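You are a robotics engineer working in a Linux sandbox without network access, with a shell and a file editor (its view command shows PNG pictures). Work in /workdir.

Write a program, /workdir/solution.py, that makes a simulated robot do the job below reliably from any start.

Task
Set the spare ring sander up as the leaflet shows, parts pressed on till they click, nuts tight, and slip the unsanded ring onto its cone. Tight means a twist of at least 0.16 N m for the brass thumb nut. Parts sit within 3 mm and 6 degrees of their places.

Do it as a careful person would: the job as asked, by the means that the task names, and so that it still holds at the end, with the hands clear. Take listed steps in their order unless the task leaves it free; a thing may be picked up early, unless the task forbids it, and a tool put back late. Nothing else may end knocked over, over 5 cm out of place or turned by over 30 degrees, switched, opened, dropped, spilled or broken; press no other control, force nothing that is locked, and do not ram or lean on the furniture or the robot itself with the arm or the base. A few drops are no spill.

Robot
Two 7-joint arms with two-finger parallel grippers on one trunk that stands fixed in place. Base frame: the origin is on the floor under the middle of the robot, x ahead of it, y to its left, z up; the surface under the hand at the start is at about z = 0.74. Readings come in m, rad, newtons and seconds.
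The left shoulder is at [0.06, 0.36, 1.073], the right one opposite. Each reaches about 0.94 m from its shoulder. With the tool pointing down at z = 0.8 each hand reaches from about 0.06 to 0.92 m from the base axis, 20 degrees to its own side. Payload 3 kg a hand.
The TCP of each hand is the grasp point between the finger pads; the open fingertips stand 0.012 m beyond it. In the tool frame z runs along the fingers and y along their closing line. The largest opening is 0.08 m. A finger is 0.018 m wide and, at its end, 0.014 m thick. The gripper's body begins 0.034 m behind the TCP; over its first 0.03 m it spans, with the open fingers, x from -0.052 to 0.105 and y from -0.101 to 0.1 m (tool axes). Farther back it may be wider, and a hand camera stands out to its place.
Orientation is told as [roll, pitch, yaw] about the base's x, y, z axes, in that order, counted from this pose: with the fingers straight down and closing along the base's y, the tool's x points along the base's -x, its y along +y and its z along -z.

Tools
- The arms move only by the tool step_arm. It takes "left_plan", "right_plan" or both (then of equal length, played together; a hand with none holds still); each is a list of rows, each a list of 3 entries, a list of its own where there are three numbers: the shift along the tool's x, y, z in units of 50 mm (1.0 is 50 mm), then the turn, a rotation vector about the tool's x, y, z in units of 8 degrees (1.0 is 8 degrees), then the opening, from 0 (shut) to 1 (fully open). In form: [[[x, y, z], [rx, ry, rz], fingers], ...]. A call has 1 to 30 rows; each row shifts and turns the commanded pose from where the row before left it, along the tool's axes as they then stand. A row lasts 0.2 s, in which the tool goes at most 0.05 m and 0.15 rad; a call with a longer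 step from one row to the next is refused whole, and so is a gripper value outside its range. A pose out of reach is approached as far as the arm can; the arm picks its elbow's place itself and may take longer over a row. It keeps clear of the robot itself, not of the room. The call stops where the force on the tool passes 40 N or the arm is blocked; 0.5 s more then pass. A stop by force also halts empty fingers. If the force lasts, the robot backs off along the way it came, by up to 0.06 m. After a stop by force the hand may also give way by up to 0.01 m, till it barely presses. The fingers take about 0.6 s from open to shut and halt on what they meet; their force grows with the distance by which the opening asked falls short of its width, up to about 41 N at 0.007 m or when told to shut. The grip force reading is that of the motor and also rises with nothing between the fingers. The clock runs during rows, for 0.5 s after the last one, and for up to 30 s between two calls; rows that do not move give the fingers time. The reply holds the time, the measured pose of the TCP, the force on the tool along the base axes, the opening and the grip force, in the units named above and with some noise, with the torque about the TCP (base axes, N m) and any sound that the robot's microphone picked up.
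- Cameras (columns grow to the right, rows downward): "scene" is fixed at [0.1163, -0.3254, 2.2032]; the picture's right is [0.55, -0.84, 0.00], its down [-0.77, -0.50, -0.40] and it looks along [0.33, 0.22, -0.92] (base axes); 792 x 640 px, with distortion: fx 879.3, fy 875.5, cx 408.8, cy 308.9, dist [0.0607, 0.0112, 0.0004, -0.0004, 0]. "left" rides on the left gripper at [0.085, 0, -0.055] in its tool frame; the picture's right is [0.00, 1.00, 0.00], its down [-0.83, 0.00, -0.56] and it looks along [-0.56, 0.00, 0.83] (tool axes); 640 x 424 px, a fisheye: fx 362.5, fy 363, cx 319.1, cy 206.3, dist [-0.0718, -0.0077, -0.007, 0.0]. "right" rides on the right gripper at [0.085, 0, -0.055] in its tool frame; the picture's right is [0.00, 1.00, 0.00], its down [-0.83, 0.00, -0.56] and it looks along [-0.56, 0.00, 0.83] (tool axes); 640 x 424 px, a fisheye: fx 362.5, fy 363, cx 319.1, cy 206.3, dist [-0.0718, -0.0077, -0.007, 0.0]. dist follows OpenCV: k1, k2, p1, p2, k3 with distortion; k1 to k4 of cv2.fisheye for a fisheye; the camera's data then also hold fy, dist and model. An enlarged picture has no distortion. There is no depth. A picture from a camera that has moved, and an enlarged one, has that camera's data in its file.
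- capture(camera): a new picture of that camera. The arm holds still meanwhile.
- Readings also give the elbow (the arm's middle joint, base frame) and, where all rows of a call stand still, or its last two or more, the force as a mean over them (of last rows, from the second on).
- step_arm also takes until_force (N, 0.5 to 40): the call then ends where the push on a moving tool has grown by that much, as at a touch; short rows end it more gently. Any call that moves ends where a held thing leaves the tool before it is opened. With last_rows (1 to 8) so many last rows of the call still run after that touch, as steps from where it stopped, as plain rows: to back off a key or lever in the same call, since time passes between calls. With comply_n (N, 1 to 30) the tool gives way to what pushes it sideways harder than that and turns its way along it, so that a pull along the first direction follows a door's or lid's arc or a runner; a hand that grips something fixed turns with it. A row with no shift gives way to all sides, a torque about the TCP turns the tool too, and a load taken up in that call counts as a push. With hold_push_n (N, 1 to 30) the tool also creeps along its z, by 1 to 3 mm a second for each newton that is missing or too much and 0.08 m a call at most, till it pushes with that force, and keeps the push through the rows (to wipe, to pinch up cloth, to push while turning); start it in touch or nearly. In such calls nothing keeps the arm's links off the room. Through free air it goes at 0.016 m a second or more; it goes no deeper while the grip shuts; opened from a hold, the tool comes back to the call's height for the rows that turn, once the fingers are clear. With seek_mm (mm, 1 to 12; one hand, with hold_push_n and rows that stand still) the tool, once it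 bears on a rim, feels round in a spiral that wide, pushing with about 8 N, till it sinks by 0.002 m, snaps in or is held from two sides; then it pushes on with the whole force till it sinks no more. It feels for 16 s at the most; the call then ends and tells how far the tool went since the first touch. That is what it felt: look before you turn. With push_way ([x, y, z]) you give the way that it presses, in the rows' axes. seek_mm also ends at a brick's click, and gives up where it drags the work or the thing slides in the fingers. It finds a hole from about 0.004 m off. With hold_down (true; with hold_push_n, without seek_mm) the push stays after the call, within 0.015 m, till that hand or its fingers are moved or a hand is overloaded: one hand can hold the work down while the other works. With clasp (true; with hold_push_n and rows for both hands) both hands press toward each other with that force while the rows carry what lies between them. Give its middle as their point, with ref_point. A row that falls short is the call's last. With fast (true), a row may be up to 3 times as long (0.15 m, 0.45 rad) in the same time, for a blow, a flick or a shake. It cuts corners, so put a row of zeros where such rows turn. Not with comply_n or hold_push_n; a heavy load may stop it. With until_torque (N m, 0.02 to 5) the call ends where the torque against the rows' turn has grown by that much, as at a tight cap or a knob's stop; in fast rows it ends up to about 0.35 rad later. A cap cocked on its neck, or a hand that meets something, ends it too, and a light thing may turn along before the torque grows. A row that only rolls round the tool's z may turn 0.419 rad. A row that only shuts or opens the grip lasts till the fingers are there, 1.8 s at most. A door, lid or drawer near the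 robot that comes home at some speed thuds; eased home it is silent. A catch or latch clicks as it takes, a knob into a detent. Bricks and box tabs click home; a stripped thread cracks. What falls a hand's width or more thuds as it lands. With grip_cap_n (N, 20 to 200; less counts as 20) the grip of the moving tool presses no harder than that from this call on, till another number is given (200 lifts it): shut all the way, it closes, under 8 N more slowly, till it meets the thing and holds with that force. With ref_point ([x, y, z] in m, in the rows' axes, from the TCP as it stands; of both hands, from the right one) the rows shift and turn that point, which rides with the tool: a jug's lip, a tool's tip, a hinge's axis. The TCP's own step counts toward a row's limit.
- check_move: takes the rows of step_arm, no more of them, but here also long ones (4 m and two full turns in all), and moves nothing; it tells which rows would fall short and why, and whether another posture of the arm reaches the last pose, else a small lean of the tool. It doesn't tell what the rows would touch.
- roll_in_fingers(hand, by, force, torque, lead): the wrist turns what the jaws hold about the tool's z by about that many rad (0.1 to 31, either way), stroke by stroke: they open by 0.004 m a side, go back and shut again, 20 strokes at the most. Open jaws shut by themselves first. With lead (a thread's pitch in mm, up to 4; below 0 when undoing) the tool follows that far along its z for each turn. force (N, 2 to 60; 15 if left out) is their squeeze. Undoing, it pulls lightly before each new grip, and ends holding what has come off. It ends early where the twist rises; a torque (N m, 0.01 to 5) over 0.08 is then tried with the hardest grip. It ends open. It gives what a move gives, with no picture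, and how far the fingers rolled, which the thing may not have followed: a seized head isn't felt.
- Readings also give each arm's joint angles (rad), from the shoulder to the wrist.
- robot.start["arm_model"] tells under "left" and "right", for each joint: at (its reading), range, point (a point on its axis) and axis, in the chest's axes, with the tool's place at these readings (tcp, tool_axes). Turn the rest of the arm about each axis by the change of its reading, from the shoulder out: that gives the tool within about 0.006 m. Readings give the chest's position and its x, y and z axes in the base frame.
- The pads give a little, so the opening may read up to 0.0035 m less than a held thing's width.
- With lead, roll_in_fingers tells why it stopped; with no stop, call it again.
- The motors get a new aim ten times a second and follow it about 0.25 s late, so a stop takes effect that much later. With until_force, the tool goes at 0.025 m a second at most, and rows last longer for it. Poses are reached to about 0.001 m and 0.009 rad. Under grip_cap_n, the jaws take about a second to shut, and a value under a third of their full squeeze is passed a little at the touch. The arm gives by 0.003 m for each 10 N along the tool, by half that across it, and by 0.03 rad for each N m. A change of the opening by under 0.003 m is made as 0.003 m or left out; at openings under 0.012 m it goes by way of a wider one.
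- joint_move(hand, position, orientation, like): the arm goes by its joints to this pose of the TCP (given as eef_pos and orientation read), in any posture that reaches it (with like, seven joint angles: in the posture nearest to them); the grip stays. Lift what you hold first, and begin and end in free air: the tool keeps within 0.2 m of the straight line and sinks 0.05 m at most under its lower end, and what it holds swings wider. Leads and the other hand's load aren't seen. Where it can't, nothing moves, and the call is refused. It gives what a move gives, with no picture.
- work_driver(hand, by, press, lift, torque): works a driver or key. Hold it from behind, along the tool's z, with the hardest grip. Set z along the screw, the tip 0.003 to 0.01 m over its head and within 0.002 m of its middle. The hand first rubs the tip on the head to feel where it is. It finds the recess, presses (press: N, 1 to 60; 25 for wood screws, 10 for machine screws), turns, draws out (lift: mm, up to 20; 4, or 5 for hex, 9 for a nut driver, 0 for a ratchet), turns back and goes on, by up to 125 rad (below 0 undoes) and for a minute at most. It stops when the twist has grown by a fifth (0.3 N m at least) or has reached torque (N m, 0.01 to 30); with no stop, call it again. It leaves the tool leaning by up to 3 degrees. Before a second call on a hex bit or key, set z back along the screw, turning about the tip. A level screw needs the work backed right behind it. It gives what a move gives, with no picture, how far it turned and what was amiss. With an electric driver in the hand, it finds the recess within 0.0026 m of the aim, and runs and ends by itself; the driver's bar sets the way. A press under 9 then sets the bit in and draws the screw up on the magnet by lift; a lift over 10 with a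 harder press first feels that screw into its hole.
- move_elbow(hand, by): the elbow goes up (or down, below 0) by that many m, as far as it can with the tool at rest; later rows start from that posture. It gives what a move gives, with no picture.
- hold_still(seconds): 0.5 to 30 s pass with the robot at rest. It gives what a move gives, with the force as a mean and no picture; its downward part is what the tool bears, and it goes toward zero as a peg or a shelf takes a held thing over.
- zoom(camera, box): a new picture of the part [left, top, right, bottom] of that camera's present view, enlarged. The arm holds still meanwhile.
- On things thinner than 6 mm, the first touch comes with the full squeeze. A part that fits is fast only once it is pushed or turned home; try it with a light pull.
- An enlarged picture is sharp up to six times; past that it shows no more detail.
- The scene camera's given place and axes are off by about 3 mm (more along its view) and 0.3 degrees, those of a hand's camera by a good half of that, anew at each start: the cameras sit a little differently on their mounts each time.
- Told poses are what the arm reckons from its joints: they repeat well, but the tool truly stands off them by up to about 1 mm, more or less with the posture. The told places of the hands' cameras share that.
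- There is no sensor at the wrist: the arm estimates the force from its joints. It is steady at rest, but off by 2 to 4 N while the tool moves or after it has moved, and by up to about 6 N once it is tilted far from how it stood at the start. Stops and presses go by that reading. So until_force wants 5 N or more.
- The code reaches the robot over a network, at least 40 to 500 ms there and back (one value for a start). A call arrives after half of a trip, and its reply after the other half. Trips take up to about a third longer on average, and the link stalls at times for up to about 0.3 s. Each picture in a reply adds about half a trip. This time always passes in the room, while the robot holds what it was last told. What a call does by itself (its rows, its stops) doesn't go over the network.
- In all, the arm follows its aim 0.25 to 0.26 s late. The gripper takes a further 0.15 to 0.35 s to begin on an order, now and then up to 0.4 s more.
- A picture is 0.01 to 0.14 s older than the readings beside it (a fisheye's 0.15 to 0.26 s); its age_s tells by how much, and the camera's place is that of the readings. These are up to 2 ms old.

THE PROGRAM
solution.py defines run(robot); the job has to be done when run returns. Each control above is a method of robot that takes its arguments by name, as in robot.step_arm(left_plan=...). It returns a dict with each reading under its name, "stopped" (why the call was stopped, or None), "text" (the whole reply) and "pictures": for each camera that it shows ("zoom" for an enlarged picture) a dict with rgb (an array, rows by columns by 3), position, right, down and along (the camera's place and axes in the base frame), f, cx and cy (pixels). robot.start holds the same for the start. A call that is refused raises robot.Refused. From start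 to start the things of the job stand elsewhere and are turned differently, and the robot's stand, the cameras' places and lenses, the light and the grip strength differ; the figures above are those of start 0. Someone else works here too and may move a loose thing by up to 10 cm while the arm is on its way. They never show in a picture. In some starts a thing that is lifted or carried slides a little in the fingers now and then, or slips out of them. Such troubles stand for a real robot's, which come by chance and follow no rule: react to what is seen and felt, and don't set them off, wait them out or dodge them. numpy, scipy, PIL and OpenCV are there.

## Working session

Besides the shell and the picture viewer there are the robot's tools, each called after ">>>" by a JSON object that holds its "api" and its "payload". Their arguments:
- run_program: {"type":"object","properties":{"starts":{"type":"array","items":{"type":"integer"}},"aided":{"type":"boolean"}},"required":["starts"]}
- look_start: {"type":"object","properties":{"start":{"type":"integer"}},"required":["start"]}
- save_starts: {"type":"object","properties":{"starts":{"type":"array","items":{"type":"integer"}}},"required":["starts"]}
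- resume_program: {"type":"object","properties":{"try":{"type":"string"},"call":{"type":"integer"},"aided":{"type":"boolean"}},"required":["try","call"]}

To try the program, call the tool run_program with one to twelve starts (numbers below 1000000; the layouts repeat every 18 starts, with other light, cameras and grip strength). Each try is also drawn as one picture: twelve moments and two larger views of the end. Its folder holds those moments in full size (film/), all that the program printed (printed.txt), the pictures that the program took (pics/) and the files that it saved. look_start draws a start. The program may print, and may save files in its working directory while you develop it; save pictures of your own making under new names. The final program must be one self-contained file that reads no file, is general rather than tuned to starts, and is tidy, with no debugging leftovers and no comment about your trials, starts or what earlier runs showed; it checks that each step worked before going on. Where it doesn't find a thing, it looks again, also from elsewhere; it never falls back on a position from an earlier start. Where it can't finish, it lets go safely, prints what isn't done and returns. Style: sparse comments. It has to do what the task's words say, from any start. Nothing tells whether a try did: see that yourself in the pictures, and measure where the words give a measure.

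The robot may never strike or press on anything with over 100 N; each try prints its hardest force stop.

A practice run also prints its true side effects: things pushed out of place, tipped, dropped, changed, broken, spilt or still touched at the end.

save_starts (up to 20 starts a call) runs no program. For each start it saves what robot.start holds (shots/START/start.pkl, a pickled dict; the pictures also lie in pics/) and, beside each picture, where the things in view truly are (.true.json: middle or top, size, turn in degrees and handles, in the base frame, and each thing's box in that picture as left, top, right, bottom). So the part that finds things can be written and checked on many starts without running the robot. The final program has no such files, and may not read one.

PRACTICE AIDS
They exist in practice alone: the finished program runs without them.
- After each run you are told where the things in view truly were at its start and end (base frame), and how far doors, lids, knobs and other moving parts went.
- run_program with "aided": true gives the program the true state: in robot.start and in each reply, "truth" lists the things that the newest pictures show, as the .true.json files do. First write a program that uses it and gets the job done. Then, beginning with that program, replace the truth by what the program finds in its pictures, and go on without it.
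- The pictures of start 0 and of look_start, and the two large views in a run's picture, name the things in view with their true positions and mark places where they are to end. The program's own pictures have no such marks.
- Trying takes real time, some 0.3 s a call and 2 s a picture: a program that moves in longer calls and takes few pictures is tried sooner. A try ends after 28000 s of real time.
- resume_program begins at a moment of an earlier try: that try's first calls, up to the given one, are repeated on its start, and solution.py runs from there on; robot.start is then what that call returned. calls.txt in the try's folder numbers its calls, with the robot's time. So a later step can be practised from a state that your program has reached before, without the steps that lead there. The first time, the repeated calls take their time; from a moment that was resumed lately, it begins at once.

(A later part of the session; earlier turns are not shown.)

>>> {"api": "run_program", "payload": {"starts": [42,43,44,45,46,47,48,49,50,51,52,53]}}

```text
start 42: the program ran to its end; ended at 1239 s after 448 calls; force stops 0; side effects: none; picture: runs/019_start42/film.png
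truly, at the start (base frame, m): blue dust pan middle [0.764, -0.341, 0.758], turned -103.0 degrees; unsanded ring middle [0.612, -0.33, 0.759], turned 90.0 degrees; steel flange middle [0.612, 0.17, 0.765], turned -90.0 degrees; emery drum middle [0.612, 0.355, 0.774], turned -90.0 degrees; hard felt wheel middle [0.612, 0.23, 0.772], turned -90.0 degrees; steel flange middle [0.612, 0.295, 0.765], turned -90.0 degrees; capacitor cover middle [0.787, 0.269, 0.761], turned -16.0 degrees; steel taper middle [0.612, -0.027, 0.76], turned -118.0 degrees; sandpaper cone middle [0.612, -0.18, 0.761], turned 90.0 degrees; brass clamp ring middle [0.612, -0.275, 0.762], turned -180.0 degrees; black locking collar middle [0.612, 0.105, 0.761], turned 0.0 degrees; black capacitor middle [0.682, 0.21, 0.753], turned -3.0 degrees; brass thumb nut middle [0.498, 0.316, 0.748], turned -90.0 degrees; brass thumb nut middle [0.628, 0.446, 0.748], turned 107.0 degrees
truly, at the end (base frame, m): blue dust pan middle [0.787, -0.145, 0.758], turned -90.0 degrees; unsanded ring middle [0.787, -0.126, 0.828], turned -167.0 degrees; steel flange middle [0.787, 0.21, 0.828], turned 0.0 degrees; emery drum middle [0.787, 0.181, 0.828], turned -180.0 degrees; hard felt wheel middle [0.787, 0.198, 0.828], turned -180.0 degrees; steel flange middle [0.787, 0.166, 0.828], turned 0.0 degrees; capacitor cover middle [0.788, 0.05, 0.923], turned -90.0 degrees; steel taper middle [0.787, -0.116, 0.828], turned 178.0 degrees; sandpaper cone middle [0.787, -0.139, 0.828], turned 174.0 degrees; brass clamp ring middle [0.787, -0.106, 0.828], turned 165.0 degrees; black locking collar middle [0.787, 0.224, 0.828], turned 0.0 degrees; brass thumb nut middle [0.787, 0.013, 0.952], turned -51.0 degrees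; brass thumb nut middle [0.787, 0.087, 0.952], turned 143.0 degrees
thumb nut: it slipped out of the fingers
thumb nut: it slipped out of the fingers
The sander is set up and the ring is on its cone.

start 43: the program ran to its end; ended at 1345 s after 386 calls; force stops 0; side effects: none; picture: runs/019_start43/film.png
truly, at the start (base frame, m): blue dust pan middle [0.651, -0.474, 0.758], turned -164.0 degrees; unsanded ring middle [0.562, -0.33, 0.759], turned 90.0 degrees; steel flange middle [0.562, 0.17, 0.765], turned -90.0 degrees; emery drum middle [0.562, 0.355, 0.774], turned -90.0 degrees; hard felt wheel middle [0.562, 0.23, 0.772], turned -90.0 degrees; steel flange middle [0.562, 0.295, 0.765], turned -90.0 degrees; capacitor cover middle [0.735, 0.466, 0.761], turned -140.0 degrees; steel taper middle [0.562, -0.027, 0.76], turned -118.0 degrees; sandpaper cone middle [0.562, -0.18, 0.761], turned 90.0 degrees; brass clamp ring middle [0.562, -0.275, 0.762], turned -180.0 degrees; black locking collar middle [0.562, 0.105, 0.761], turned 0.0 degrees; black capacitor middle [0.823, 0.304, 0.753], turned -154.0 degrees; brass thumb nut middle [0.738, 0.311, 0.748], turned -46.0 degrees; brass thumb nut middle [0.673, 0.182, 0.748], turned -178.0 degrees
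truly, at the end (base frame, m): blue dust pan middle [0.738, -0.145, 0.758], turned -90.0 degrees; unsanded ring middle [0.737, -0.125, 0.828], turned 44.0 degrees; steel flange middle [0.737, 0.21, 0.828], turned 0.0 degrees; emery drum middle [0.737, 0.181, 0.828], turned 0.0 degrees; hard felt wheel middle [0.737, 0.198, 0.828], turned -180.0 degrees; steel flange middle [0.737, 0.166, 0.827], turned -180.0 degrees; capacitor cover middle [0.737, 0.051, 0.923], turned 90.0 degrees; steel taper middle [0.737, -0.116, 0.828], turned 175.0 degrees; sandpaper cone middle [0.737, -0.139, 0.828], turned 178.0 degrees; brass clamp ring middle [0.737, -0.106, 0.828], turned 168.0 degrees; black locking collar middle [0.737, 0.224, 0.828], turned -180.0 degrees; brass thumb nut middle [0.737, 0.087, 0.952], turned 25.0 degrees; brass thumb nut middle [0.737, 0.013, 0.952], turned -176.0 degrees; large plain band middle [0.552, 0.624, 0.745], turned -50.0 degrees
The sander is set up and the ring is on its cone.

start 44: the program ran to its end; ended at 1489 s after 503 calls; force stops 0; side effects: none; picture: runs/019_start44/film.png
truly, at the start (base frame, m): blue dust pan middle [0.744, -0.419, 0.758], turned 24.0 degrees; unsanded ring middle [0.612, -0.33, 0.759], turned 90.0 degrees; steel flange middle [0.612, 0.17, 0.765], turned -90.0 degrees; emery drum middle [0.612, 0.355, 0.774], turned -90.0 degrees; hard felt wheel middle [0.612, 0.23, 0.772], turned -90.0 degrees; steel flange middle [0.612, 0.295, 0.765], turned -90.0 degrees; capacitor cover middle [0.812, 0.277, 0.761], turned 141.0 degrees; steel taper middle [0.612, -0.027, 0.76], turned -118.0 degrees; sandpaper cone middle [0.612, -0.18, 0.761], turned 90.0 degrees; brass clamp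 ring middle [0.612, -0.275, 0.762], turned -180.0 degrees; black locking collar middle [0.612, 0.105, 0.761], turned 0.0 degrees; black capacitor middle [0.866, 0.172, 0.753], turned 148.0 degrees; brass thumb nut middle [0.827, 0.389, 0.748], turned 10.0 degrees; brass thumb nut middle [0.501, 0.282, 0.748], turned 45.0 degrees
truly, at the end (base frame, m): blue dust pan middle [0.786, -0.145, 0.758], turned 90.0 degrees; unsanded ring middle [0.787, -0.125, 0.828], turned 20.0 degrees; steel flange middle [0.787, 0.21, 0.828], turned 0.0 degrees; emery drum middle [0.787, 0.181, 0.828], turned 0.0 degrees; hard felt wheel middle [0.787, 0.198, 0.828], turned 0.0 degrees; steel flange middle [0.787, 0.166, 0.828], turned 180.0 degrees; capacitor cover middle [0.788, 0.051, 0.923], turned 90.0 degrees; steel taper middle [0.787, -0.116, 0.828], turned 1.0 degrees; sandpaper cone middle [0.787, -0.139, 0.828], turned 176.0 degrees; brass clamp ring middle [0.787, -0.106, 0.828], turned 121.0 degrees; black locking collar middle [0.787, 0.224, 0.828], turned 0.0 degrees; black capacitor middle [0.787, 0.05, 0.918], turned 91.0 degrees; brass thumb nut middle [0.787, 0.087, 0.952], turned -17.0 degrees; brass thumb nut middle [0.787, 0.013, 0.952], turned -67.0 degrees
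The sander is set up and the ring is on its cone.

start 45: the program ran to its end; ended at 1273 s after 437 calls; force stops 0; side effects: none; picture: runs/019_start45/film.png
truly, at the start (base frame, m): blue dust pan middle [0.654, -0.452, 0.758], turned -165.0 degrees; unsanded ring middle [0.562, -0.33, 0.759], turned 90.0 degrees; steel flange middle [0.562, 0.17, 0.765], turned -90.0 degrees; emery drum middle [0.562, 0.355, 0.774], turned -90.0 degrees; hard felt wheel middle [0.562, 0.23, 0.772], turned -90.0 degrees; steel flange middle [0.562, 0.295, 0.765], turned -90.0 degrees; capacitor cover middle [0.797, 0.465, 0.761], turned -71.0 degrees; steel taper middle [0.562, -0.027, 0.76], turned -118.0 degrees; sandpaper cone middle [0.562, -0.18, 0.761], turned 90.0 degrees; brass clamp ring middle [0.562, -0.275, 0.762], turned -180.0 degrees; black locking collar middle [0.562, 0.105, 0.761], turned 0.0 degrees; black capacitor middle [0.632, 0.499, 0.753], turned -162.0 degrees; brass thumb nut middle [0.389, 0.194, 0.748], turned -108.0 degrees; brass thumb nut middle [0.819, 0.128, 0.748], turned -143.0 degrees
truly, at the end (base frame, m): blue dust pan middle [0.654, -0.452, 0.758], turned -165.0 degrees; unsanded ring middle [0.562, -0.33, 0.759], turned 90.0 degrees; steel flange middle [0.562, 0.17, 0.765], turned -90.0 degrees; emery drum middle [0.562, 0.355, 0.774], turned -90.0 degrees; hard felt wheel middle [0.562, 0.23, 0.772], turned -90.0 degrees; steel flange middle [0.562, 0.295, 0.765], turned -90.0 degrees; capacitor cover middle [0.737, 0.05, 0.923], turned -90.0 degrees; steel taper middle [0.727, 0.369, 0.748], turned 170.0 degrees; sandpaper cone middle [0.562, -0.18, 0.761], turned 90.0 degrees; brass clamp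 ring middle [0.562, -0.275, 0.762], turned -180.0 degrees; black locking collar middle [0.562, 0.105, 0.761], turned 0.0 degrees; brass thumb nut middle [0.737, 0.087, 0.952], turned 157.0 degrees; brass thumb nut middle [0.739, 0.214, 0.748], turned -111.0 degrees; large plain band middle [0.552, 0.624, 0.745], turned -50.0 degrees
left hand): the arm was blocked (forearm on something outside); the commanded pose is now the measured one
thumb nut: the left arm was stopped: stopped in row 3 (left hand): the arm was blocked (forearm on something outside); the commanded pose is now the measured one
thumb nut: the left arm was stopped: stopped in row 3 (left hand): the arm was blocked (forearm on something outside); the commanded pose is now the measured one
thumb nut: the left arm was stopped: stopped in row 3 (left hand): the arm was blocked (forearm on something outside); the commanded pose is now the measured one
thumb nut: the left arm was stopped: stopped in row 3 (left hand): the arm was blocked (forearm on something outside); the commanded pose is now the measured one
thumb nut: the left arm was stopped: stopped in row 3 (left hand): the arm was blocked (forearm on something outside); the commanded pose is now the measured one
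thumb nut: the left arm was stopped: stopped in row 3 (left hand): the arm was blocked (forearm on something outside); the commanded pose is now the measured one
thumb nut: the left arm was stopped: stopped in row 3 (left hand): the arm was blocked (forearm on something outside); the commanded pose is now the measured one
thumb nut: the left arm was stopped: stopped in row 3 (left hand): the arm was blocked (forearm on something outside); the commanded pose is now the measured one
thumb nut: the left arm was stopped: stopped in row 3 (left hand): the arm was blocked (forearm on something outside); the commanded pose is now the measured one
thumb nut: the left arm was stopped: stopped in row 3 (left hand): the arm was blocked (forearm on something outside); the commanded pose is now the measured one
thumb nut: the left arm was stopped: stopped in row 3 (left hand): the arm was blocked (forearm on something outside); the commanded pose is now the measured one
thumb nut: the left arm was stopped: stopped in row 3 (left hand): the arm was blocked (forearm on something outside); the commanded pose is now the measured one
thumb nut: the left arm was stopped: stopped in row 3 (left hand): the arm was blocked (forearm on something outside); the commanded pose is now the measured one
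thumb nut: it is not where it was
thumb nut: it is not where it was
thumb nut: it is not where it was
Stopped: the thumb nut could not be fitted
Not done: thumb nut, flange, emery drum, felt wheel, flange, locking collar, dust pan, steel taper, sandpaper cone, clamp ring, unsanded ring

start 46: the program ran to its end; ended at 519 s after 207 calls; force stops 19, the hardest at 55 N; side effects: none; picture: runs/019_start46/film.png
truly, at the start (base frame, m): blue dust pan middle [0.598, -0.497, 0.758], turned 173.0 degrees; unsanded ring middle [0.612, -0.38, 0.759], turned 90.0 degrees; steel flange middle [0.612, 0.12, 0.765], turned -90.0 degrees; emery drum middle [0.612, 0.305, 0.774], turned -90.0 degrees; hard felt wheel middle [0.612, 0.18, 0.772], turned -90.0 degrees; steel flange middle [0.612, 0.245, 0.765], turned -90.0 degrees; capacitor cover middle [0.795, 0.392, 0.761], turned -139.0 degrees; steel taper middle [0.612, -0.077, 0.76], turned -118.0 degrees; sandpaper cone middle [0.612, -0.23, 0.761], turned 90.0 degrees; brass clamp ring middle [0.612, -0.325, 0.762], turned -180.0 degrees; black locking collar middle [0.612, 0.055, 0.761], turned 0.0 degrees; black capacitor middle [0.873, 0.072, 0.753], turned 166.0 degrees; brass thumb nut middle [0.815, 0.169, 0.748], turned -164.0 degrees; brass thumb nut middle [0.736, -0.096, 0.748], turned 0.0 degrees
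truly, at the end (base frame, m): blue dust pan middle [0.598, -0.497, 0.758], turned 173.0 degrees; unsanded ring middle [0.612, -0.38, 0.759], turned 90.0 degrees; steel flange middle [0.612, 0.12, 0.765], turned -90.0 degrees; emery drum middle [0.612, 0.305, 0.774], turned -90.0 degrees; hard felt wheel middle [0.612, 0.18, 0.772], turned -90.0 degrees; steel flange middle [0.612, 0.245, 0.765], turned -90.0 degrees; capacitor cover middle [0.678, 0.291, 0.761], turned -91.0 degrees; steel taper middle [0.714, 0.448, 0.748], turned -7.0 degrees; sandpaper cone middle [0.612, -0.23, 0.761], turned 90.0 degrees; brass clamp ring middle [0.612, -0.325, 0.762], turned -180.0 degrees; black locking collar middle [0.612, 0.055, 0.761], turned 0.0 degrees; black capacitor middle [0.744, 0.258, 0.753], turned 121.0 degrees; brass thumb nut middle [0.815, 0.169, 0.748], turned -164.0 degrees; brass thumb nut middle [0.736, -0.096, 0.748], turned 0.0 degrees
dings are from after the stop); the commanded pose is now the measured one
capacitor: the left arm was stopped: stopped in row 3 (left hand): the force on the tool passed its limit at 40 N (the readings are from after the stop); the commanded pose is now the measured one
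capacitor: the left arm was stopped: stopped in row 3 (left hand): the force on the tool passed its limit at 40 N (the readings are from after the stop); the commanded pose is now the measured one
capacitor: the left arm was stopped: stopped in row 3 (left hand): the force on the tool passed its limit at 55 N (the readings are from after the stop); the commanded pose is now the measured one
capacitor: the left arm was stopped: stopped in row 3 (left hand): the force on the tool passed its limit at 40 N (the readings are from after the stop); the commanded pose is now the measured one
capacitor: the left arm was stopped: stopped in row 3 (left hand): the force on the tool passed its limit at 40 N (the readings are from after the stop); the commanded pose is now the measured one
capacitor: the left arm was stopped: stopped in row 3 (left hand): the force on the tool passed its limit at 40 N (the readings are from after the stop); the commanded pose is now the measured one
capacitor: the left arm was stopped: stopped in row 3 (left hand): the force on the tool passed its limit at 45 N (the readings are from after the stop); the commanded pose is now the measured one
capacitor: the left arm was stopped: stopped in row 3 (left hand): the force on the tool passed its limit at 40 N (the readings are from after the stop); the commanded pose is now the measured one
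capacitor: the left arm was stopped: stopped in row 3 (left hand): the force on the tool passed its limit at 40 N (the readings are from after the stop); the commanded pose is now the measured one
capacitor: the left arm was stopped: stopped in row 3 (left hand): the force on the tool passed its limit at 47 N (the readings are from after the stop); the commanded pose is now the measured one
capacitor: the left arm was stopped: stopped in row 3 (left hand): the force on the tool passed its limit at 45 N (the readings are from after the stop); the commanded pose is now the measured one
capacitor: it is not where it was
Stopped: the capacitor could not be fitted
Not done: capacitor, capacitor cover, thumb nut, thumb nut, flange, emery drum, felt wheel, flange, locking collar, dust pan, steel taper, sandpaper cone, clamp ring, unsanded ring

start 47: the program ran to its end; ended at 1673 s after 556 calls; force stops 0; side effects: none; picture: runs/019_start47/film.png
truly, at the start (base frame, m): blue dust pan middle [0.661, -0.421, 0.758], turned 71.0 degrees; unsanded ring middle [0.612, -0.28, 0.759], turned 90.0 degrees; steel flange middle [0.612, 0.22, 0.765], turned -90.0 degrees; emery drum middle [0.612, 0.405, 0.774], turned -90.0 degrees; hard felt wheel middle [0.612, 0.28, 0.772], turned -90.0 degrees; steel flange middle [0.612, 0.345, 0.765], turned -90.0 degrees; capacitor cover middle [0.849, 0.43, 0.761], turned 175.0 degrees; steel taper middle [0.612, 0.023, 0.76], turned -118.0 degrees; sandpaper cone middle [0.612, -0.13, 0.761], turned 90.0 degrees; brass clamp ring middle [0.612, -0.225, 0.762], turned -180.0 degrees; black locking collar middle [0.612, 0.155, 0.761], turned 0.0 degrees; black capacitor middle [0.812, 0.232, 0.753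], turned -109.0 degrees; brass thumb nut middle [0.461, 0.263, 0.748], turned -90.0 degrees; brass thumb nut middle [0.731, 0.321, 0.748], turned 125.0 degrees
truly, at the end (base frame, m): blue dust pan middle [0.787, -0.095, 0.758], turned -90.0 degrees; unsanded ring middle [0.787, -0.076, 0.828], turned 163.0 degrees; emery drum middle [0.787, 0.232, 0.828], turned -180.0 degrees; hard felt wheel middle [0.787, 0.249, 0.828], turned 0.0 degrees; steel flange middle [0.787, 0.217, 0.828], turned 180.0 degrees; capacitor cover middle [0.788, 0.1, 0.923], turned 90.0 degrees; steel taper middle [0.787, -0.066, 0.828], turned 180.0 degrees; sandpaper cone middle [0.787, -0.089, 0.828], turned 4.0 degrees; brass clamp ring middle [0.787, -0.056, 0.828], turned 169.0 degrees; black locking collar middle [0.787, 0.274, 0.828], turned 0.0 degrees; brass thumb nut middle [0.787, 0.063, 0.952], turned 127.0 degrees; brass thumb nut middle [0.787, 0.137, 0.952], turned -174.0 degrees
capacitor: the capacitor cover was not found
The sander is set up and the ring is on its cone.

start 48: the program ran to its end; ended at 1188 s after 418 calls; force stops 0; side effects: none; picture: runs/019_start48/film.png
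truly, at the start (base frame, m): blue dust pan middle [0.75, -0.517, 0.758], turned 130.0 degrees; unsanded ring middle [0.612, -0.38, 0.759], turned 90.0 degrees; steel flange middle [0.612, 0.12, 0.765], turned -90.0 degrees; emery drum middle [0.612, 0.305, 0.774], turned -90.0 degrees; hard felt wheel middle [0.612, 0.18, 0.772], turned -90.0 degrees; steel flange middle [0.612, 0.245, 0.765], turned -90.0 degrees; capacitor cover middle [0.73, 0.256, 0.761], turned -89.0 degrees; steel taper middle [0.612, -0.077, 0.76], turned -118.0 degrees; sandpaper cone middle [0.612, -0.23, 0.761], turned 90.0 degrees; brass clamp ring middle [0.612, -0.325, 0.762], turned -180.0 degrees; black locking collar middle [0.612, 0.055, 0.761], turned 0.0 degrees; black capacitor middle [0.699, 0.349, 0.753], turned -14.0 degrees; brass thumb nut middle [0.805, 0.193, 0.748], turned 32.0 degrees; brass thumb nut middle [0.525, 0.346, 0.748], turned -123.0 degrees
truly, at the end (base frame, m): blue dust pan middle [0.789, -0.195, 0.758], turned -90.0 degrees; unsanded ring middle [0.787, -0.175, 0.828], turned -37.0 degrees; steel flange middle [0.787, 0.16, 0.828], turned -180.0 degrees; emery drum middle [0.787, 0.131, 0.828], turned -180.0 degrees; hard felt wheel middle [0.787, 0.148, 0.828], turned -180.0 degrees; steel flange middle [0.787, 0.116, 0.828], turned -180.0 degrees; capacitor cover middle [0.786, -0.001, 0.923], turned -91.0 degrees; steel taper middle [0.787, -0.166, 0.828], turned 177.0 degrees; sandpaper cone middle [0.787, -0.189, 0.828], turned 178.0 degrees; brass clamp ring middle [0.787, -0.156, 0.828], turned 9.0 degrees; black locking collar middle [0.787, 0.174, 0.828], turned -180.0 degrees; black capacitor middle [0.787, 0.0, 0.919], turned -90.0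 degrees; brass thumb nut middle [0.787, 0.037, 0.952], turned 151.0 degrees; brass thumb nut middle [0.787, -0.037, 0.952], turned 57.0 degrees
capacitor: the fingers met something
The sander is set up and the ring is on its cone.

start 49: the program ran to its end; ended at 1858 s after 458 calls; force stops 1, the hardest at 40 N; side effects: none; picture: runs/019_start49/film.png
truly, at the start (base frame, m): blue dust pan middle [0.727, -0.54, 0.758], turned -100.0 degrees; unsanded ring middle [0.562, -0.43, 0.759], turned 90.0 degrees; steel flange middle [0.562, 0.07, 0.765], turned -90.0 degrees; emery drum middle [0.562, 0.255, 0.774], turned -90.0 degrees; hard felt wheel middle [0.562, 0.13, 0.772], turned -90.0 degrees; steel flange middle [0.562, 0.195, 0.765], turned -90.0 degrees; capacitor cover middle [0.848, 0.163, 0.761], turned 14.0 degrees; steel taper middle [0.562, -0.127, 0.76], turned -118.0 degrees; sandpaper cone middle [0.562, -0.28, 0.761], turned 90.0 degrees; brass clamp ring middle [0.562, -0.375, 0.762], turned -180.0 degrees; black locking collar middle [0.562, 0.005, 0.761], turned 0.0 degrees; black capacitor middle [0.822, 0.244, 0.753], turned 38.0 degrees; brass thumb nut middle [0.841, 0.328, 0.748], turned 74.0 degrees; brass thumb nut middle [0.707, 0.076, 0.748], turned -70.0 degrees
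truly, at the end (base frame, m): blue dust pan middle [0.737, -0.244, 0.758], turned -90.0 degrees; unsanded ring middle [0.737, -0.225, 0.828], turned 128.0 degrees; steel flange middle [0.737, 0.11, 0.828], turned 0.0 degrees; emery drum middle [0.737, 0.081, 0.828], turned 0.0 degrees; hard felt wheel middle [0.737, 0.098, 0.828], turned -180.0 degrees; steel flange middle [0.737, 0.066, 0.827], turned 180.0 degrees; capacitor cover middle [0.738, -0.05, 0.923], turned -90.0 degrees; steel taper middle [0.737, -0.216, 0.828], turned 165.0 degrees; sandpaper cone middle [0.737, -0.239, 0.828], turned 1.0 degrees; brass clamp ring middle [0.737, -0.206, 0.828], turned 106.0 degrees; black locking collar middle [0.737, 0.124, 0.828], turned 0.0 degrees; black capacitor middle [0.737, -0.05, 0.918], turned 92.0 degrees; brass thumb nut middle [0.737, -0.087, 0.952], turned 4.0 degrees; brass thumb nut middle [0.737, -0.013, 0.952], turned 51.0 degrees; large plain band middle [0.552, 0.524, 0.745], turned -50.0 degrees; medium plain band middle [0.554, 0.593, 0.745], turned -46.0 degrees
The sander is set up and the ring is on its cone.

start 50: the program ran to its end; ended at 1530 s after 494 calls; force stops 0; side effects: none; picture: runs/019_start50/film.png
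truly, at the start (base frame, m): blue dust pan middle [0.659, -0.505, 0.758], turned 65.0 degrees; unsanded ring middle [0.562, -0.38, 0.759], turned 90.0 degrees; steel flange middle [0.562, 0.12, 0.765], turned -90.0 degrees; emery drum middle [0.562, 0.305, 0.774], turned -90.0 degrees; hard felt wheel middle [0.562, 0.18, 0.772], turned -90.0 degrees; steel flange middle [0.562, 0.245, 0.765], turned -90.0 degrees; capacitor cover middle [0.905, 0.148, 0.761], turned 108.0 degrees; steel taper middle [0.562, -0.077, 0.76], turned -118.0 degrees; sandpaper cone middle [0.562, -0.23, 0.761], turned 90.0 degrees; brass clamp ring middle [0.562, -0.325, 0.762], turned -180.0 degrees; black locking collar middle [0.562, 0.055, 0.761], turned 0.0 degrees; black capacitor middle [0.751, 0.341, 0.753], turned -118.0 degrees; brass thumb nut middle [0.781, 0.214, 0.748], turned -68.0 degrees; brass thumb nut middle [0.381, 0.192, 0.748], turned 71.0 degrees
truly, at the end (base frame, m): blue dust pan middle [0.737, -0.196, 0.758], turned 90.0 degrees; unsanded ring middle [0.562, -0.38, 0.759], turned 90.0 degrees; steel flange middle [0.737, 0.16, 0.828], turned 0.0 degrees; emery drum middle [0.737, 0.131, 0.827], turned 179.0 degrees; hard felt wheel middle [0.737, 0.148, 0.828], turned 180.0 degrees; steel flange middle [0.737, 0.116, 0.828], turned 179.0 degrees; capacitor cover middle [0.737, 0.0, 0.923], turned 90.0 degrees; steel taper middle [0.737, -0.166, 0.828], turned 180.0 degrees; sandpaper cone middle [0.604, -0.211, 0.756], turned -121.0 degrees; brass clamp ring middle [0.562, -0.325, 0.762], turned -180.0 degrees; black locking collar middle [0.737, 0.174, 0.828], turned 0.0 degrees; brass thumb nut middle [0.737, 0.037, 0.952], turned 132.0 degrees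; brass thumb nut middle [0.737, -0.037, 0.952], turned -142.0 degrees; large plain band middle [0.552, 0.574, 0.745], turned -50.0 degrees; medium plain band middle [0.554, 0.643, 0.745], turned -46.0 degrees
thumb nut: it is not where it was
sandpaper cone: it is not where it was
sandpaper cone: the hand cannot get at it
sandpaper cone: the hand cannot get at it
sandpaper cone: the hand cannot get at it
sandpaper cone: the hand cannot get at it
sandpaper cone: the hand cannot get at it
sandpaper cone: the hand cannot get at it
sandpaper cone: the hand cannot get at it
sandpaper cone: the hand cannot get at it
sandpaper cone: the hand cannot get at it
sandpaper cone: the hand cannot get at it
sandpaper cone: the hand cannot get at it
sandpaper cone: the hand cannot get at it
sandpaper cone: the hand cannot get at it
sandpaper cone: the hand cannot get at it
sandpaper cone: the hand cannot get at it
sandpaper cone: the hand cannot get at it
sandpaper cone: the hand cannot get at it
sandpaper cone: the hand cannot get at it
sandpaper cone: the hand cannot get at it
Stopped: the sandpaper cone could not be fitted
Not done: sandpaper cone, clamp ring, unsanded ring

start 51: the program ran to its end; ended at 1261 s after 433 calls; force stops 0; side effects: none; picture: runs/019_start51/film.png
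truly, at the start (base frame, m): blue dust pan middle [0.734, -0.508, 0.758], turned -80.0 degrees; unsanded ring middle [0.562, -0.38, 0.759], turned 90.0 degrees; steel flange middle [0.562, 0.12, 0.765], turned -90.0 degrees; emery drum middle [0.562, 0.305, 0.774], turned -90.0 degrees; hard felt wheel middle [0.562, 0.18, 0.772], turned -90.0 degrees; steel flange middle [0.562, 0.245, 0.765], turned -90.0 degrees; capacitor cover middle [0.754, 0.335, 0.761], turned -68.0 degrees; steel taper middle [0.562, -0.077, 0.76], turned -118.0 degrees; sandpaper cone middle [0.562, -0.23, 0.761], turned 90.0 degrees; brass clamp ring middle [0.562, -0.325, 0.762], turned -180.0 degrees; black locking collar middle [0.562, 0.055, 0.761], turned 0.0 degrees; black capacitor middle [0.508, 0.436, 0.753], turned -15.0 degrees; brass thumb nut middle [0.787, 0.201, 0.748], turned -81.0 degrees; brass thumb nut middle [0.843, 0.118, 0.748], turned 133.0 degrees
truly, at the end (base frame, m): blue dust pan middle [0.738, -0.195, 0.758], turned -90.0 degrees; unsanded ring middle [0.737, -0.176, 0.828], turned 2.0 degrees; steel flange middle [0.737, 0.16, 0.828], turned 180.0 degrees; emery drum middle [0.737, 0.131, 0.828], turned 180.0 degrees; hard felt wheel middle [0.737, 0.148, 0.828], turned 180.0 degrees; steel flange middle [0.737, 0.116, 0.828], turned 180.0 degrees; capacitor cover middle [0.736, 0.0, 0.923], turned -90.0 degrees; steel taper middle [0.737, -0.166, 0.828], turned 180.0 degrees; sandpaper cone middle [0.737, -0.189, 0.828], turned 176.0 degrees; brass clamp ring middle [0.737, -0.156, 0.828], turned 6.0 degrees; black locking collar middle [0.737, 0.174, 0.828], turned -180.0 degrees; brass thumb nut middle [0.737, 0.037, 0.952], turned -103.0 degrees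; brass thumb nut middle [0.737, -0.037, 0.952], turned -178.0 degrees; large plain band middle [0.552, 0.574, 0.745], turned -50.0 degrees; medium plain band middle [0.554, 0.643, 0.745], turned -46.0 degrees
The sander is set up and the ring is on its cone.

start 52: the program ran to its end; ended at 1471 s after 462 calls; force stops 0; side effects: none; picture: runs/019_start52/film.png
truly, at the start (base frame, m): blue dust pan middle [0.711, -0.455, 0.758], turned 137.0 degrees; unsanded ring middle [0.562, -0.43, 0.759], turned 90.0 degrees; steel flange middle [0.562, 0.07, 0.765], turned -90.0 degrees; emery drum middle [0.562, 0.255, 0.774], turned -90.0 degrees; hard felt wheel middle [0.562, 0.13, 0.772], turned -90.0 degrees; steel flange middle [0.562, 0.195, 0.765], turned -90.0 degrees; capacitor cover middle [0.867, 0.352, 0.761], turned 45.0 degrees; steel taper middle [0.562, -0.127, 0.76], turned -118.0 degrees; sandpaper cone middle [0.562, -0.28, 0.761], turned 90.0 degrees; brass clamp ring middle [0.562, -0.375, 0.762], turned -180.0 degrees; black locking collar middle [0.562, 0.005, 0.761], turned 0.0 degrees; black capacitor middle [0.499, 0.364, 0.753], turned 119.0 degrees; brass thumb nut middle [0.635, 0.055, 0.748], turned 124.0 degrees; brass thumb nut middle [0.613, 0.406, 0.748], turned 163.0 degrees
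truly, at the end (base frame, m): blue dust pan middle [0.738, -0.246, 0.758], turned -90.0 degrees; unsanded ring middle [0.737, -0.226, 0.828], turned 57.0 degrees; steel flange middle [0.737, 0.11, 0.828], turned 0.0 degrees; emery drum middle [0.737, 0.081, 0.828], turned 0.0 degrees; hard felt wheel middle [0.737, 0.098, 0.828], turned 0.0 degrees; capacitor cover middle [0.737, -0.05, 0.923], turned -90.0 degrees; steel taper middle [0.737, -0.216, 0.828], turned 179.0 degrees; sandpaper cone middle [0.737, -0.239, 0.828], turned 119.0 degrees; brass clamp ring middle [0.737, -0.206, 0.828], turned 1.0 degrees; black locking collar middle [0.737, 0.124, 0.828], turned 0.0 degrees; black capacitor middle [0.737, -0.05, 0.919], turned 90.0 degrees; brass thumb nut middle [0.737, -0.087, 0.952], turned 77.0 degrees; brass thumb nut middle [0.737, -0.013, 0.952], turned -75.0 degrees; large plain band middle [0.552, 0.524, 0.745], turned -50.0 degrees; medium plain band middle [0.554, 0.593, 0.745], turned -46.0 degrees; largest beaded band middle [0.554, 0.666, 0.747], turned -111.0 degrees
The sander is set up and the ring is on its cone.

start 53: the program ran to its end; ended at 1454 s after 423 calls; force stops 1, the hardest at 44 N; side effects: none; picture: runs/019_start53/film.png
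truly, at the start (base frame, m): blue dust pan middle [0.696, -0.404, 0.758], turned -92.0 degrees; unsanded ring middle [0.562, -0.43, 0.759], turned 90.0 degrees; steel flange middle [0.562, 0.07, 0.765], turned -90.0 degrees; emery drum middle [0.562, 0.255, 0.774], turned -90.0 degrees; hard felt wheel middle [0.562, 0.13, 0.772], turned -90.0 degrees; steel flange middle [0.562, 0.195, 0.765], turned -90.0 degrees; capacitor cover middle [0.717, 0.289, 0.761], turned -156.0 degrees; steel taper middle [0.562, -0.127, 0.76], turned -118.0 degrees; sandpaper cone middle [0.562, -0.28, 0.761], turned 90.0 degrees; brass clamp ring middle [0.562, -0.375, 0.762], turned -180.0 degrees; black locking collar middle [0.562, 0.005, 0.761], turned 0.0 degrees; black capacitor middle [0.432, 0.169, 0.753], turned -113.0 degrees; brass thumb nut middle [0.487, 0.107, 0.748], turned 178.0 degrees; brass thumb nut middle [0.804, 0.103, 0.748], turned 124.0 degrees
truly, at the end (base frame, m): blue dust pan middle [0.738, -0.246, 0.758], turned -90.0 degrees; unsanded ring middle [0.737, -0.227, 0.828], turned -171.0 degrees; steel flange middle [0.737, 0.11, 0.828], turned -180.0 degrees; emery drum middle [0.737, 0.081, 0.828], turned -180.0 degrees; hard felt wheel middle [0.737, 0.098, 0.828], turned -180.0 degrees; steel flange middle [0.737, 0.066, 0.828], turned -180.0 degrees; capacitor cover middle [0.736, -0.049, 0.923], turned -90.0 degrees; steel taper middle [0.737, -0.216, 0.828], turned 176.0 degrees; sandpaper cone middle [0.737, -0.24, 0.827], turned 179.0 degrees; brass clamp ring middle [0.737, -0.208, 0.828], turned 179.0 degrees; black locking collar middle [0.737, 0.124, 0.828], turned -180.0 degrees; black capacitor middle [0.737, -0.05, 0.918], turned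 91.0 degrees; brass thumb nut middle [0.737, -0.087, 0.952], turned -48.0 degrees; brass thumb nut middle [0.737, -0.013, 0.952], turned 122.0 degrees; large plain band middle [0.552, 0.524, 0.745], turned -50.0 degrees; medium plain band middle [0.554, 0.593, 0.745], turned -46.0 degrees
The sander is set up and the ring is on its cone.
```

```bash
cd /workdir/runs; for n in 45 46; do echo "=== $n"; grep -v "^[0-9]* fit\|approach left\|^[0-9]* push\|^[0-9]* eye" 019_start$n/log.txt | cut -c1-140 | awk '/TROUBLE/{c++} c<3' | tail -22; done; ls 019_start45/*.pkl | head -3;  ls 019_start46/*.pkl | head -3
```

```text
=== 45
454 == carry capacitor cover left -71/0 > -90/-0 True 0.00
466 gripped 47.0 for 46.8
483 in -0.66 clicks 0
487 proud -0.25 fast False
487 == carry thumb nut left -62/15 > -150/15 True 0.24
508 gripped 23.2 for 24.0
521 in -1.27 clicks 0
525 proud -0.86 fast False
525 == tighten left 0
594 rolled None [-0.27 0.63 -1.34]
660 rolled None [-0.37 0.43 -3.14]
714 STOPPED the twist at the wrist rose to the torque asked for
714 rolled the twist at the wrist rose to the torque asked for [-0.67 0.03 -0.24]
717 proud -6.66 fast True
717 == rake thumb nut left 90/35
750 gripped 22.0 for 23.0
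752 stroke -25/-28/13 [83.0 79.2] [11.8 79.1]
773 == find thumb nut
785 identify [811.8 160.7 751.9] share 0.79 [812.6 162.7 748.7] up [-0.00 -0.00 1.00]
807 == carry thumb nut left -154/-5 > -150/-5 True 1.98
820 off [-1.18 1.26 -0.04] 0.23
822 STOPPED stopped in row 3 (left hand): the arm was blocked (forearm on something outside); the commanded pose is now the measured one
=== 46
148 off [-1.10 1.18 -1.03] 0.30
159 identify [802.9 396.1 768.8] share 0.50 [794.6 392.6 760.5] up [0.00 -0.00 1.00]
188 identify [1000.9 -56.9 768.8] share 0.64 [1004.6 -60.0 769.4] up [-1.00 -0.04 -0.05]
188 == find thumb nut
205 identify [733.9 -98.9 750.6] share 0.80 [735.9 -97.6 747.2] up [-0.00 0.00 1.00]
205 == find thumb nut
234 identify [817.9 168.1 750.6] share 0.74 [814.9 167.3 747.3] up [-0.00 -0.00 1.00]
234 == rake capacitor left 90/35
270 gripped 21.9 for 23.0
271 stroke -47/-61/22 [85.4 72.0] [19.8 77.5]
293 == find capacitor
305 identify [892.9 150.1 757.6] share 0.74 [890.6 151.5 752.1] up [-1.00 0.00 0.00]
305 stroke -108/-36/-18 [102.8 152.4] [-10.9 79.2]
329 == find capacitor
340 identify [898.9 222.1 757.6] share 0.89 [897.7 222.8 752.1] up [-1.00 0.00 -0.00]
362 STOPPED stopped in row 3 (left hand): the force on the tool passed its limit at 40 N (the readings are from after the stop); the command
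362 TROUBLE capacitor the left arm was stopped: stopped in row 3 (left hand): the force on the tool passed its limit at 40 N (the readings a
380 == carry capacitor left -21/-20 > -60/-20 False 0.37
396 gripped 32.0 for 32.0
404 STOPPED stopped in row 3 (left hand): the force on the tool passed its limit at 51 N (the readings are from after the stop); the command
404 TROUBLE capacitor the left arm was stopped: stopped in row 3 (left hand): the force on the tool passed its limit at 51 N (the readings a
412 STOPPED stopped in row 3 (left hand): the force on the tool passed its limit at 40 N (the readings are from after the stop); the command
019_start45/state1059.pkl
019_start45/state1197.pkl
019_start45/state1228.pkl
019_start46/state362.pkl
019_start46/state404.pkl
019_start46/state412.pkl
```

```bash
cd /workdir/runs; echo "=== 50"; cut -c1-150 019_start50/log.txt | awk '/cone: it|TROUBLE sandpaper/{c++} c<3' | tail -22; cat ../dev/st.py; cat ../dev/pics.py
```

```text
=== 50
1475 push 7 F [0.50 -3.90 0.00] went [0.10 0.20 0.10] aim [-0.48 5.06 -0.49]
1477 push 11 F [0.20 -9.90 -1.00] went [0.10 0.30 0.10] aim [-0.96 8.07 -0.30]
1479 push 15 F [-0.50 -13.6 0.90] went [0.00 0.40 0.10] aim [-1.35 10.2 -0.66]
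1481 push 19 F [0.50 -16.8 -0.80] went [0.00 0.50 0.10] aim [-1.83 12.5 -0.17]
1482 HEARD [heard: snap]
1482 push 23 F [1.50 -18.5 -0.50] went [-0.10 1.50 0.40] aim [-2.11 14.2 -0.65]
1487 fit steel taper [484] share 0.87 moved [-0.03 -0.35 1.53] [0.22 0.28 -0.00 0.00 -0.01 0.00] at [737.1 -168.0 828.3] 69.4
1487 proud 1.53 fast True
1487 == carry sandpaper cone right 90/5 > 90/5 True 0.52
1491 fit sandpaper cone [486] share 0.14 moved [-4.60 -1.84 0.00] [0.00 0.00 -1.35 0.00 -0.00 -0.00] at [557.6 -232.9 760.7] -0.99
1491 TROUBLE sandpaper cone it is not where it was
1491 == find sandpaper cone
1498 fit sandpaper cone [490 492] share 0.34 moved [1.71 -2.33 0.71] [-2.05 -4.82 -4.51 -0.00 0.00 0.00] at [586.3 -209.3 757.6] -10.7
1498 fit sandpaper cone [490 492] share 0.76 moved [1.38 -2.32 5.29] [1.70 4.49 3.16 -0.00 -0.00 -0.00] at [603.9 -211.8 754.7] -9.49
1498 fit sandpaper cone [490 492] share 0.75 moved [1.37 0.24 1.36] [3.10 10.3 3.18 -0.00 -0.00 -0.00] at [603.9 -211.8 754.7] -9.62
1498 fit sandpaper cone [490 492] share 0.26 moved [-0.49 3.31 -3.40] [-2.27 2.65 -7.98 -0.00 -0.00 0.00] at [584.1 -206.2 753.5] -7.72
1498 fit sandpaper cone [490 492] share 0.23 moved [2.39 2.37 4.40] [-2.03 0.43 -4.07 -0.00 -0.00 0.00] at [592.1 -209.7 771.0] -10.6
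1498 fit sandpaper cone [490 492] share 0.29 moved [2.16 0.21 -3.60] [-0.20 -0.84 -0.40 0.00 0.00 -0.00] at [591.9 -211.8 763.0] -0.46
1498 fit sandpaper cone [490 492] share 0.74 moved [16.7 -4.88 -2.24] [-0.50 -5.22 3.84 -0.00 -0.00 -0.00] at [603.9 -211.8 754.7] -9.13
1498 fit sandpaper cone [490 492] share 0.37 moved [-1.20 0.13 0.07] [0.00 0.00 0.25 0.00 0.01 0.00] at [602.7 -211.7 749.1] -9.62
1498 identify [601.8 -212.8 759.5] share 0.76 [602.7 -211.7 749.1] up [-0.99 0.01 -0.11]
1498 TROUBLE sandpaper cone the hand cannot get at it
from t11 import *
def state(run,t=None):
    fs=sorted(glob.glob(f'/workdir/runs/{run}/state*.pkl'),key=lambda f:int(os.path.basename(f)[5:-4]))
    d=pickle.load(open(fs[-1] if t is None else f'/workdir/runs/{run}/state{t}.pkl','rb'))
    b=Bench(); b.motor=d['motor']; b.leaflets=d['leaflets']
    for p,f in zip(b.parts,d['frames']): p.frame=f
    arms=[]
    for x in d['arms']:
        a=FA(x['side']); a.aim=x['aim']; a.gap=x['gap']; a.opening=x['opening']; a.load=None if x['load'] is None else b.parts[x['load']]; a.grip=x['grip']; a.width=x['width']; arms.append(a)
    return b,arms,d
from show import *
ims=[]
for a in sys.argv[1:]:
    if '_start' in a: run=a; continue
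    im=cv2.imread(pic_path(run,int(a))+'.png')[:,:,::-1].copy(); w=int(os.environ.get('S',480))
    im=cv2.resize(im,(w,w*im.shape[0]//im.shape[1]),interpolation=cv2.INTER_AREA); cv2.putText(im,f'{run[-2:]}:{a}',(4,16),0,.5,(255,255,0),1); ims.append(im)
sheet(ims,int(os.environ.get('C',3)))
```

```bash
cd /workdir/runs; f(){ sed -E 's/ W [0-9]+//' $1/calls.log | awk -v a=$2 -v b=$3 '$1>=a && $1<=b' | cut -c1-${4:-200}; }; f 019_start45 795 835 175; echo; f 019_start46 340 412 175; grep -h "fit LEAF" 019_start45/log.txt 019_start46/log.txt | cut -c1-150;  grep "^[0-9]* fit" 019_start46/log.txt | awk '$1>100 && $1<190' | grep cover | sort -k7,7 | cut -c1-140 | tail -4; grep "identify\|== " 019_start46/log.txt | head -14
```

```text
799 267 l [556.5 17.9 838.2] 82/37/16 F [-0.60 -0.30 -1.00] op 22.0 q [0.32 0.49 0.29 2.13 1.57 0.33 0.50] room 0.36 elbow [-19.2 -30.4 3.35] [left joints allow a turn about t
799 off [-0.26 0.10 -0.43] 0.31
799 268 picture
801 269 l [556.5 17.5 789.0] 83/37/16 F [0.00 -0.90 -0.80] op 22.0 q [0.31 0.62 0.29 2.05 1.68 0.31 0.35] room 0.24 elbow [-23.0 -37.4 4.45] [left joints allow a turn about th
801 off [0.26 -0.05 -0.05] 0.20
804 270 l [556.7 18.4 778.6] 83/37/16 F [-0.30 -1.20 0.00] op 22.0 q [0.31 0.65 0.29 2.04 1.71 0.31 0.32] room 0.22 elbow [-24.2 -37.8 4.74] [left joints allow a turn about th
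806 271 l [556.7 18.3 778.6] 83/37/16 F [-0.30 -1.20 0.90] op 33.1 q [0.31 0.65 0.29 2.04 1.71 0.31 0.32] room 0.22 elbow [-24.2 -37.9 4.72] [left joints allow a turn about th
807 272 l [556.4 17.6 838.5] 83/37/16 F [0.00 -0.80 -0.30] op 33.1 q [0.31 0.49 0.30 2.12 1.55 0.33 0.52] room 0.36 elbow [-20.1 -30.3 3.34] [left joints allow a turn about th
807 off [0.17 0.02 0.12] 0.20
815 273 l [689.6 124.6 1060.6] -73/-14/4 F [-1.10 0.50 -0.70] op 33.1 q [0.12 0.35 0.21 1.67 0.19 1.05 -1.04] room 1.73 elbow [-4.98 -15.5 0.39] [left joints allow a turn abou
820 274 l [815.5 166.0 817.3] -154/-5 F [0.20 0.80 0.70] op 33.1 q [0.12 1.20 0.27 0.82 -0.21 1.21 -2.39] room 0.58 elbow [-4.68 -18.8 3.56] [left joints allow a turn about th
820 275 picture
822 276 l [824.0 166.6 792.9] -154/-4 F [-1.00 0.70 -0.40] op 33.1 q [0.13 1.29 0.26 0.71 -0.20 1.21 -2.40] room 0.28 elbow [-3.67 -13.8 3.05] [left joints allow a turn about 
829 277 l [746.8 6.80 1013.9] -76/-5 F [0.90 0.60 -0.40] op 80.0 q [0.37 0.79 0.15 1.06 -0.05 1.25 -0.83] room 1.54 elbow [-5.87 -12.0 0.70] [left joints allow a turn about th
829 278 picture
832 279 l [693.0 31.1 987.5] -75/-5 F [0.90 -0.30 0.00] op 80.0 q [0.33 0.56 0.17 1.51 -0.03 1.02 -0.82] room 1.92 elbow [-8.40 -15.7 1.20] [left joints allow a turn about the
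832 off [-0.61 -0.10 0.41] 0.31
832 280 picture

340 101 l [844.1 293.5 847.8] -150/17 F [1.30 -0.20 -2.00] op 21.9 q [0.01 0.92 0.14 1.31 -0.43 0.72 -2.24] room 1.27 elbow [-1.77 -19.1 1.91] [left joints allow a turn about 
340 off [-0.19 0.29 -0.01] 0.43
340 102 picture
340 103 picture
357 104 l [793.3 350.9 869.1] 36/11/19 F [1.30 -1.40 -0.50] op 21.9 q [0.01 0.81 -0.09 1.40 0.54 0.99 0.26] room 1.53 elbow [-1.12 11.3 0.89] [left joints allow a turn about t
360 105 l [778.4 366.7 822.7] 89/30 F [0.00 0.90 -0.70] op 21.9 q [0.01 0.92 -0.18 1.34 0.75 1.12 1.04] room 0.92 elbow [-3.22 22.9 2.42] [left joints allow a turn about the t
360 off [0.43 -0.20 -0.03] 0.16
360 106 picture
362 107 l [783.2 368.8 797.3] 90/29 F [-0.60 0.30 3.80] op 22.4 q [0.01 0.98 -0.17 1.30 0.75 1.08 1.03] room 0.92 elbow [-2.39 23.0 2.79] [left joints allow a turn about the t
362 108 picture
370 109 l [716.9 394.4 819.2] -89/23/-1 F [2.00 1.70 -3.20] op 22.4 q [0.18 0.70 -0.18 1.77 -0.44 0.73 -1.18] room 1.41 elbow [1.52 28.0 0.67] [left joints allow a turn about 
372 110 l [717.0 394.2 819.6] -90/23/-1 F [1.70 0.50 -3.00] op 22.4 q [0.18 0.69 -0.18 1.77 -0.44 0.73 -1.19] room 1.41 elbow [1.11 28.2 1.23] [left joints allow a turn about 
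372 off [-0.02 -0.78 -0.50] 0.31
372 111 picture
374 112 l [717.3 395.6 771.7] -89/25/-2 F [0.20 1.00 0.00] op 22.4 q [0.21 0.81 -0.21 1.72 -0.47 0.69 -1.11] room 1.32 elbow [2.15 35.2 1.90] [left joints allow a turn about t
374 off [-0.13 -0.39 0.04] 0.22
376 113 l [717.3 395.7 769.8] -89/25/-2 F [1.40 1.40 -1.90] op 22.4 q [0.20 0.81 -0.21 1.73 -0.48 0.68 -1.10] room 1.32 elbow [1.49 35.6 2.04] [left joints allow a turn about 
377 114 l [717.6 395.6 769.5] -89/26/-1 F [0.80 1.80 -1.60] op 22.4 q [0.21 0.81 -0.21 1.72 -0.48 0.69 -1.11] room 1.32 elbow [2.04 35.0 1.69] [left joints allow a turn about 
378 115 l [717.7 395.3 769.5] -89/26/-1 F [0.70 1.50 -0.80] op 33.3 q [0.21 0.81 -0.21 1.72 -0.48 0.69 -1.10] room 1.32 elbow [2.28 35.8 1.61] [left joints allow a turn about 
380 116 l [717.4 395.5 829.3] -89/26/-1 F [0.50 1.30 -1.90] op 33.3 q [0.21 0.69 -0.20 1.76 -0.47 0.77 -1.15] room 1.37 elbow [2.16 29.6 0.81] [left joints allow a turn about 
380 off [0.14 -0.22 -0.19] 0.16
389 117 l [891.7 224.4 818.7] -21/-20 F [0.70 1.30 -1.00] op 42.3 q [0.16 1.16 -0.02 0.98 0.14 0.66 -0.31] room 1.16 elbow [-0.06 1.51 0.58] [left joints allow a turn about th
389 off [0.19 -0.76 0.03] 0.12
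389 118 picture
391 119 l [891.2 223.6 768.4] -21/-20 F [1.60 1.10 -0.60] op 42.3 q [0.16 1.29 -0.01 0.88 0.14 0.63 -0.31] room 0.77 elbow [0.55 0.51 0.38] [left joints allow a turn about the
391 off [-0.39 -0.77 -0.34] 0.21
393 120 l [891.8 224.3 759.1] -21/-20 F [2.70 0.20 -0.40] op 42.3 q [0.16 1.32 -0.01 0.85 0.14 0.64 -0.31] room 0.65 elbow [-0.27 0.91 0.21] [left joints allow a turn about th
395 121 l [891.8 224.2 759.2] -21/-20 F [2.90 0.10 -0.20] op 32.0 q [0.16 1.32 -0.01 0.85 0.14 0.64 -0.31] room 0.65 elbow [-0.27 0.88 0.27] [left joints allow a turn about th
396 122 l [891.8 224.2 759.2] -21/-20 F [2.60 0.10 -0.30] op 32.0 q [0.16 1.32 -0.01 0.85 0.14 0.64 -0.31] room 0.65 elbow [-0.27 0.88 0.27] [left joints allow a turn about th
398 123 l [891.6 224.5 817.6] -21/-20 F [0.40 0.80 -1.20] op 32.0 q [0.16 1.17 -0.01 0.98 0.14 0.66 -0.31] room 1.15 elbow [0.19 1.82 0.52] [left joints allow a turn about the
398 off [0.10 0.14 -1.14] 0.17
402 124 l [744.2 264.0 820.1] -60/-20 F [1.00 -1.00 -1.00] op 32.0 q [-0.16 0.73 0.29 1.79 0.22 0.47 -1.19] room 0.90 elbow [-3.84 -49.8 3.42] [left joints allow a turn about 
402 off [-0.26 -0.81 1.08] 0.36
402 125 picture
404 126 l [747.9 264.2 797.4] -60/-20 F [0.00 1.30 -0.90] op 32.0 q [-0.15 0.79 0.29 1.76 0.21 0.42 -1.19] room 0.80 elbow [-4.38 -52.4 3.91] [left joints allow a turn about t
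404 127 picture
410 128 l [757.5 263.0 815.3] -149/-23 F [-0.20 0.00 -1.10] op 32.0 q [-0.20 1.10 0.47 1.08 -0.18 1.36 -2.43] room 0.97 elbow [-2.95 -51.0 11.1] [left joints allow a turn abou
410 129 picture
412 130 l [756.2 262.5 796.9] -149/-23 F [-1.50 1.70 1.90] op 32.0 q [-0.19 1.12 0.46 1.08 -0.20 1.33 -2.44] room 0.97 elbow [-2.93 -50.5 10.9] [left joints allow a turn about
412 131 picture
34 fit LEAFLET_RIM [11 13 24] share 0.69 moved [1.64 3.83 0.00] [0.00 0.00 -0.54 0.00 -0.00 -0.00] at [803.1 -323.4 740.7] -0.54
34 fit LEAFLET_RIM [11 13 24] share 0.69 moved [0.02 -0.03 0.00] [0.00 0.00 -0.01 0.00 -0.00 -0.00] at [803.2 -323.4 740.7] -0.56
36 fit LEAFLET_RIM [11 13 24] share 0.48 moved [-1.42 -20.0 0.00] [0.00 0.00 -0.26 -0.00 0.00 0.00] at [875.0 -325.2 739.4] -3.26
36 fit LEAFLET_RIM [11 13 24] share 0.48 moved [-0.01 -0.01 0.00] [0.00 0.00 -0.00 -0.00 0.00 0.00] at [875.0 -325.2 739.4] -3.27
188 fit capacitor cover [58 60] share 0.27 moved [-4.31 0.89 -6.00] [2.92 -0.18 1.56 -0.00 0.00 -0.00] at [998.6 -59.3 754.4] 3.01
188 fit capacitor cover [58 60] share 0.40 moved [-11.5 5.71 -0.07] [2.67 2.66 -8.36 0.00 0.00 0.00] at [999.4 -59.8 762.7] 73.6
188 fit capacitor cover [58 60] share 0.61 moved [-1.47 6.24 -0.61] [2.74 2.04 -8.38 -0.00 0.00 0.00] at [1017.5 -59.3 762.2] -68.0
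188 fit capacitor cover [58 60] share 0.64 moved [-3.68 2.85 6.57] [2.90 2.09 1.63 0.00 0.00 0.00] at [1004.6 -60.0 769.4] -68.2
56 == find dust pan
86 identify [595.9 -497.9 764.6] share 0.92 [597.9 -497.8 757.4] up [0.00 0.00 1.00]
86 == find capacitor
100 identify [991.9 -62.9 757.6] share 0.47 [967.2 -56.2 752.3] up [1.00 -0.00 0.00]
135 identify [874.9 72.1 767.4] share 0.79 [873.2 71.1 752.1] up [-1.00 0.00 -0.00]
135 == find capacitor cover
159 identify [802.9 396.1 768.8] share 0.50 [794.6 392.6 760.5] up [0.00 -0.00 1.00]
188 identify [1000.9 -56.9 768.8] share 0.64 [1004.6 -60.0 769.4] up [-1.00 -0.04 -0.05]
188 == find thumb nut
205 identify [733.9 -98.9 750.6] share 0.80 [735.9 -97.6 747.2] up [-0.00 0.00 1.00]
205 == find thumb nut
234 identify [817.9 168.1 750.6] share 0.74 [814.9 167.3 747.3] up [-0.00 -0.00 1.00]
234 == rake capacitor left 90/35
293 == find capacitor
```

```bash
cd /workdir/dev; export OMP_NUM_THREADS=1 OPENBLAS_NUM_THREADS=1; grep -n "picture" ../runs/019_start46/calls.log | awk '$1+0>0' | awk '{split($1,a,":"); if (a[2]>140 && a[2]<415) printf "%s:%s ", a[2], $2}'; echo; python pics.py 019_start50 486 490 492; cp /tmp/m.png /tmp/m50.png
```

```text
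156:52 159:54 181:58 188:60 198:62 205:64 225:67 234:70 262:74 271:80 297:87 302:89 305:91 305:92 333:98 336:100 340:102 340:103 360:106 362:108 372:111 389:118 402:125 404:127 410:129 412:131 
```

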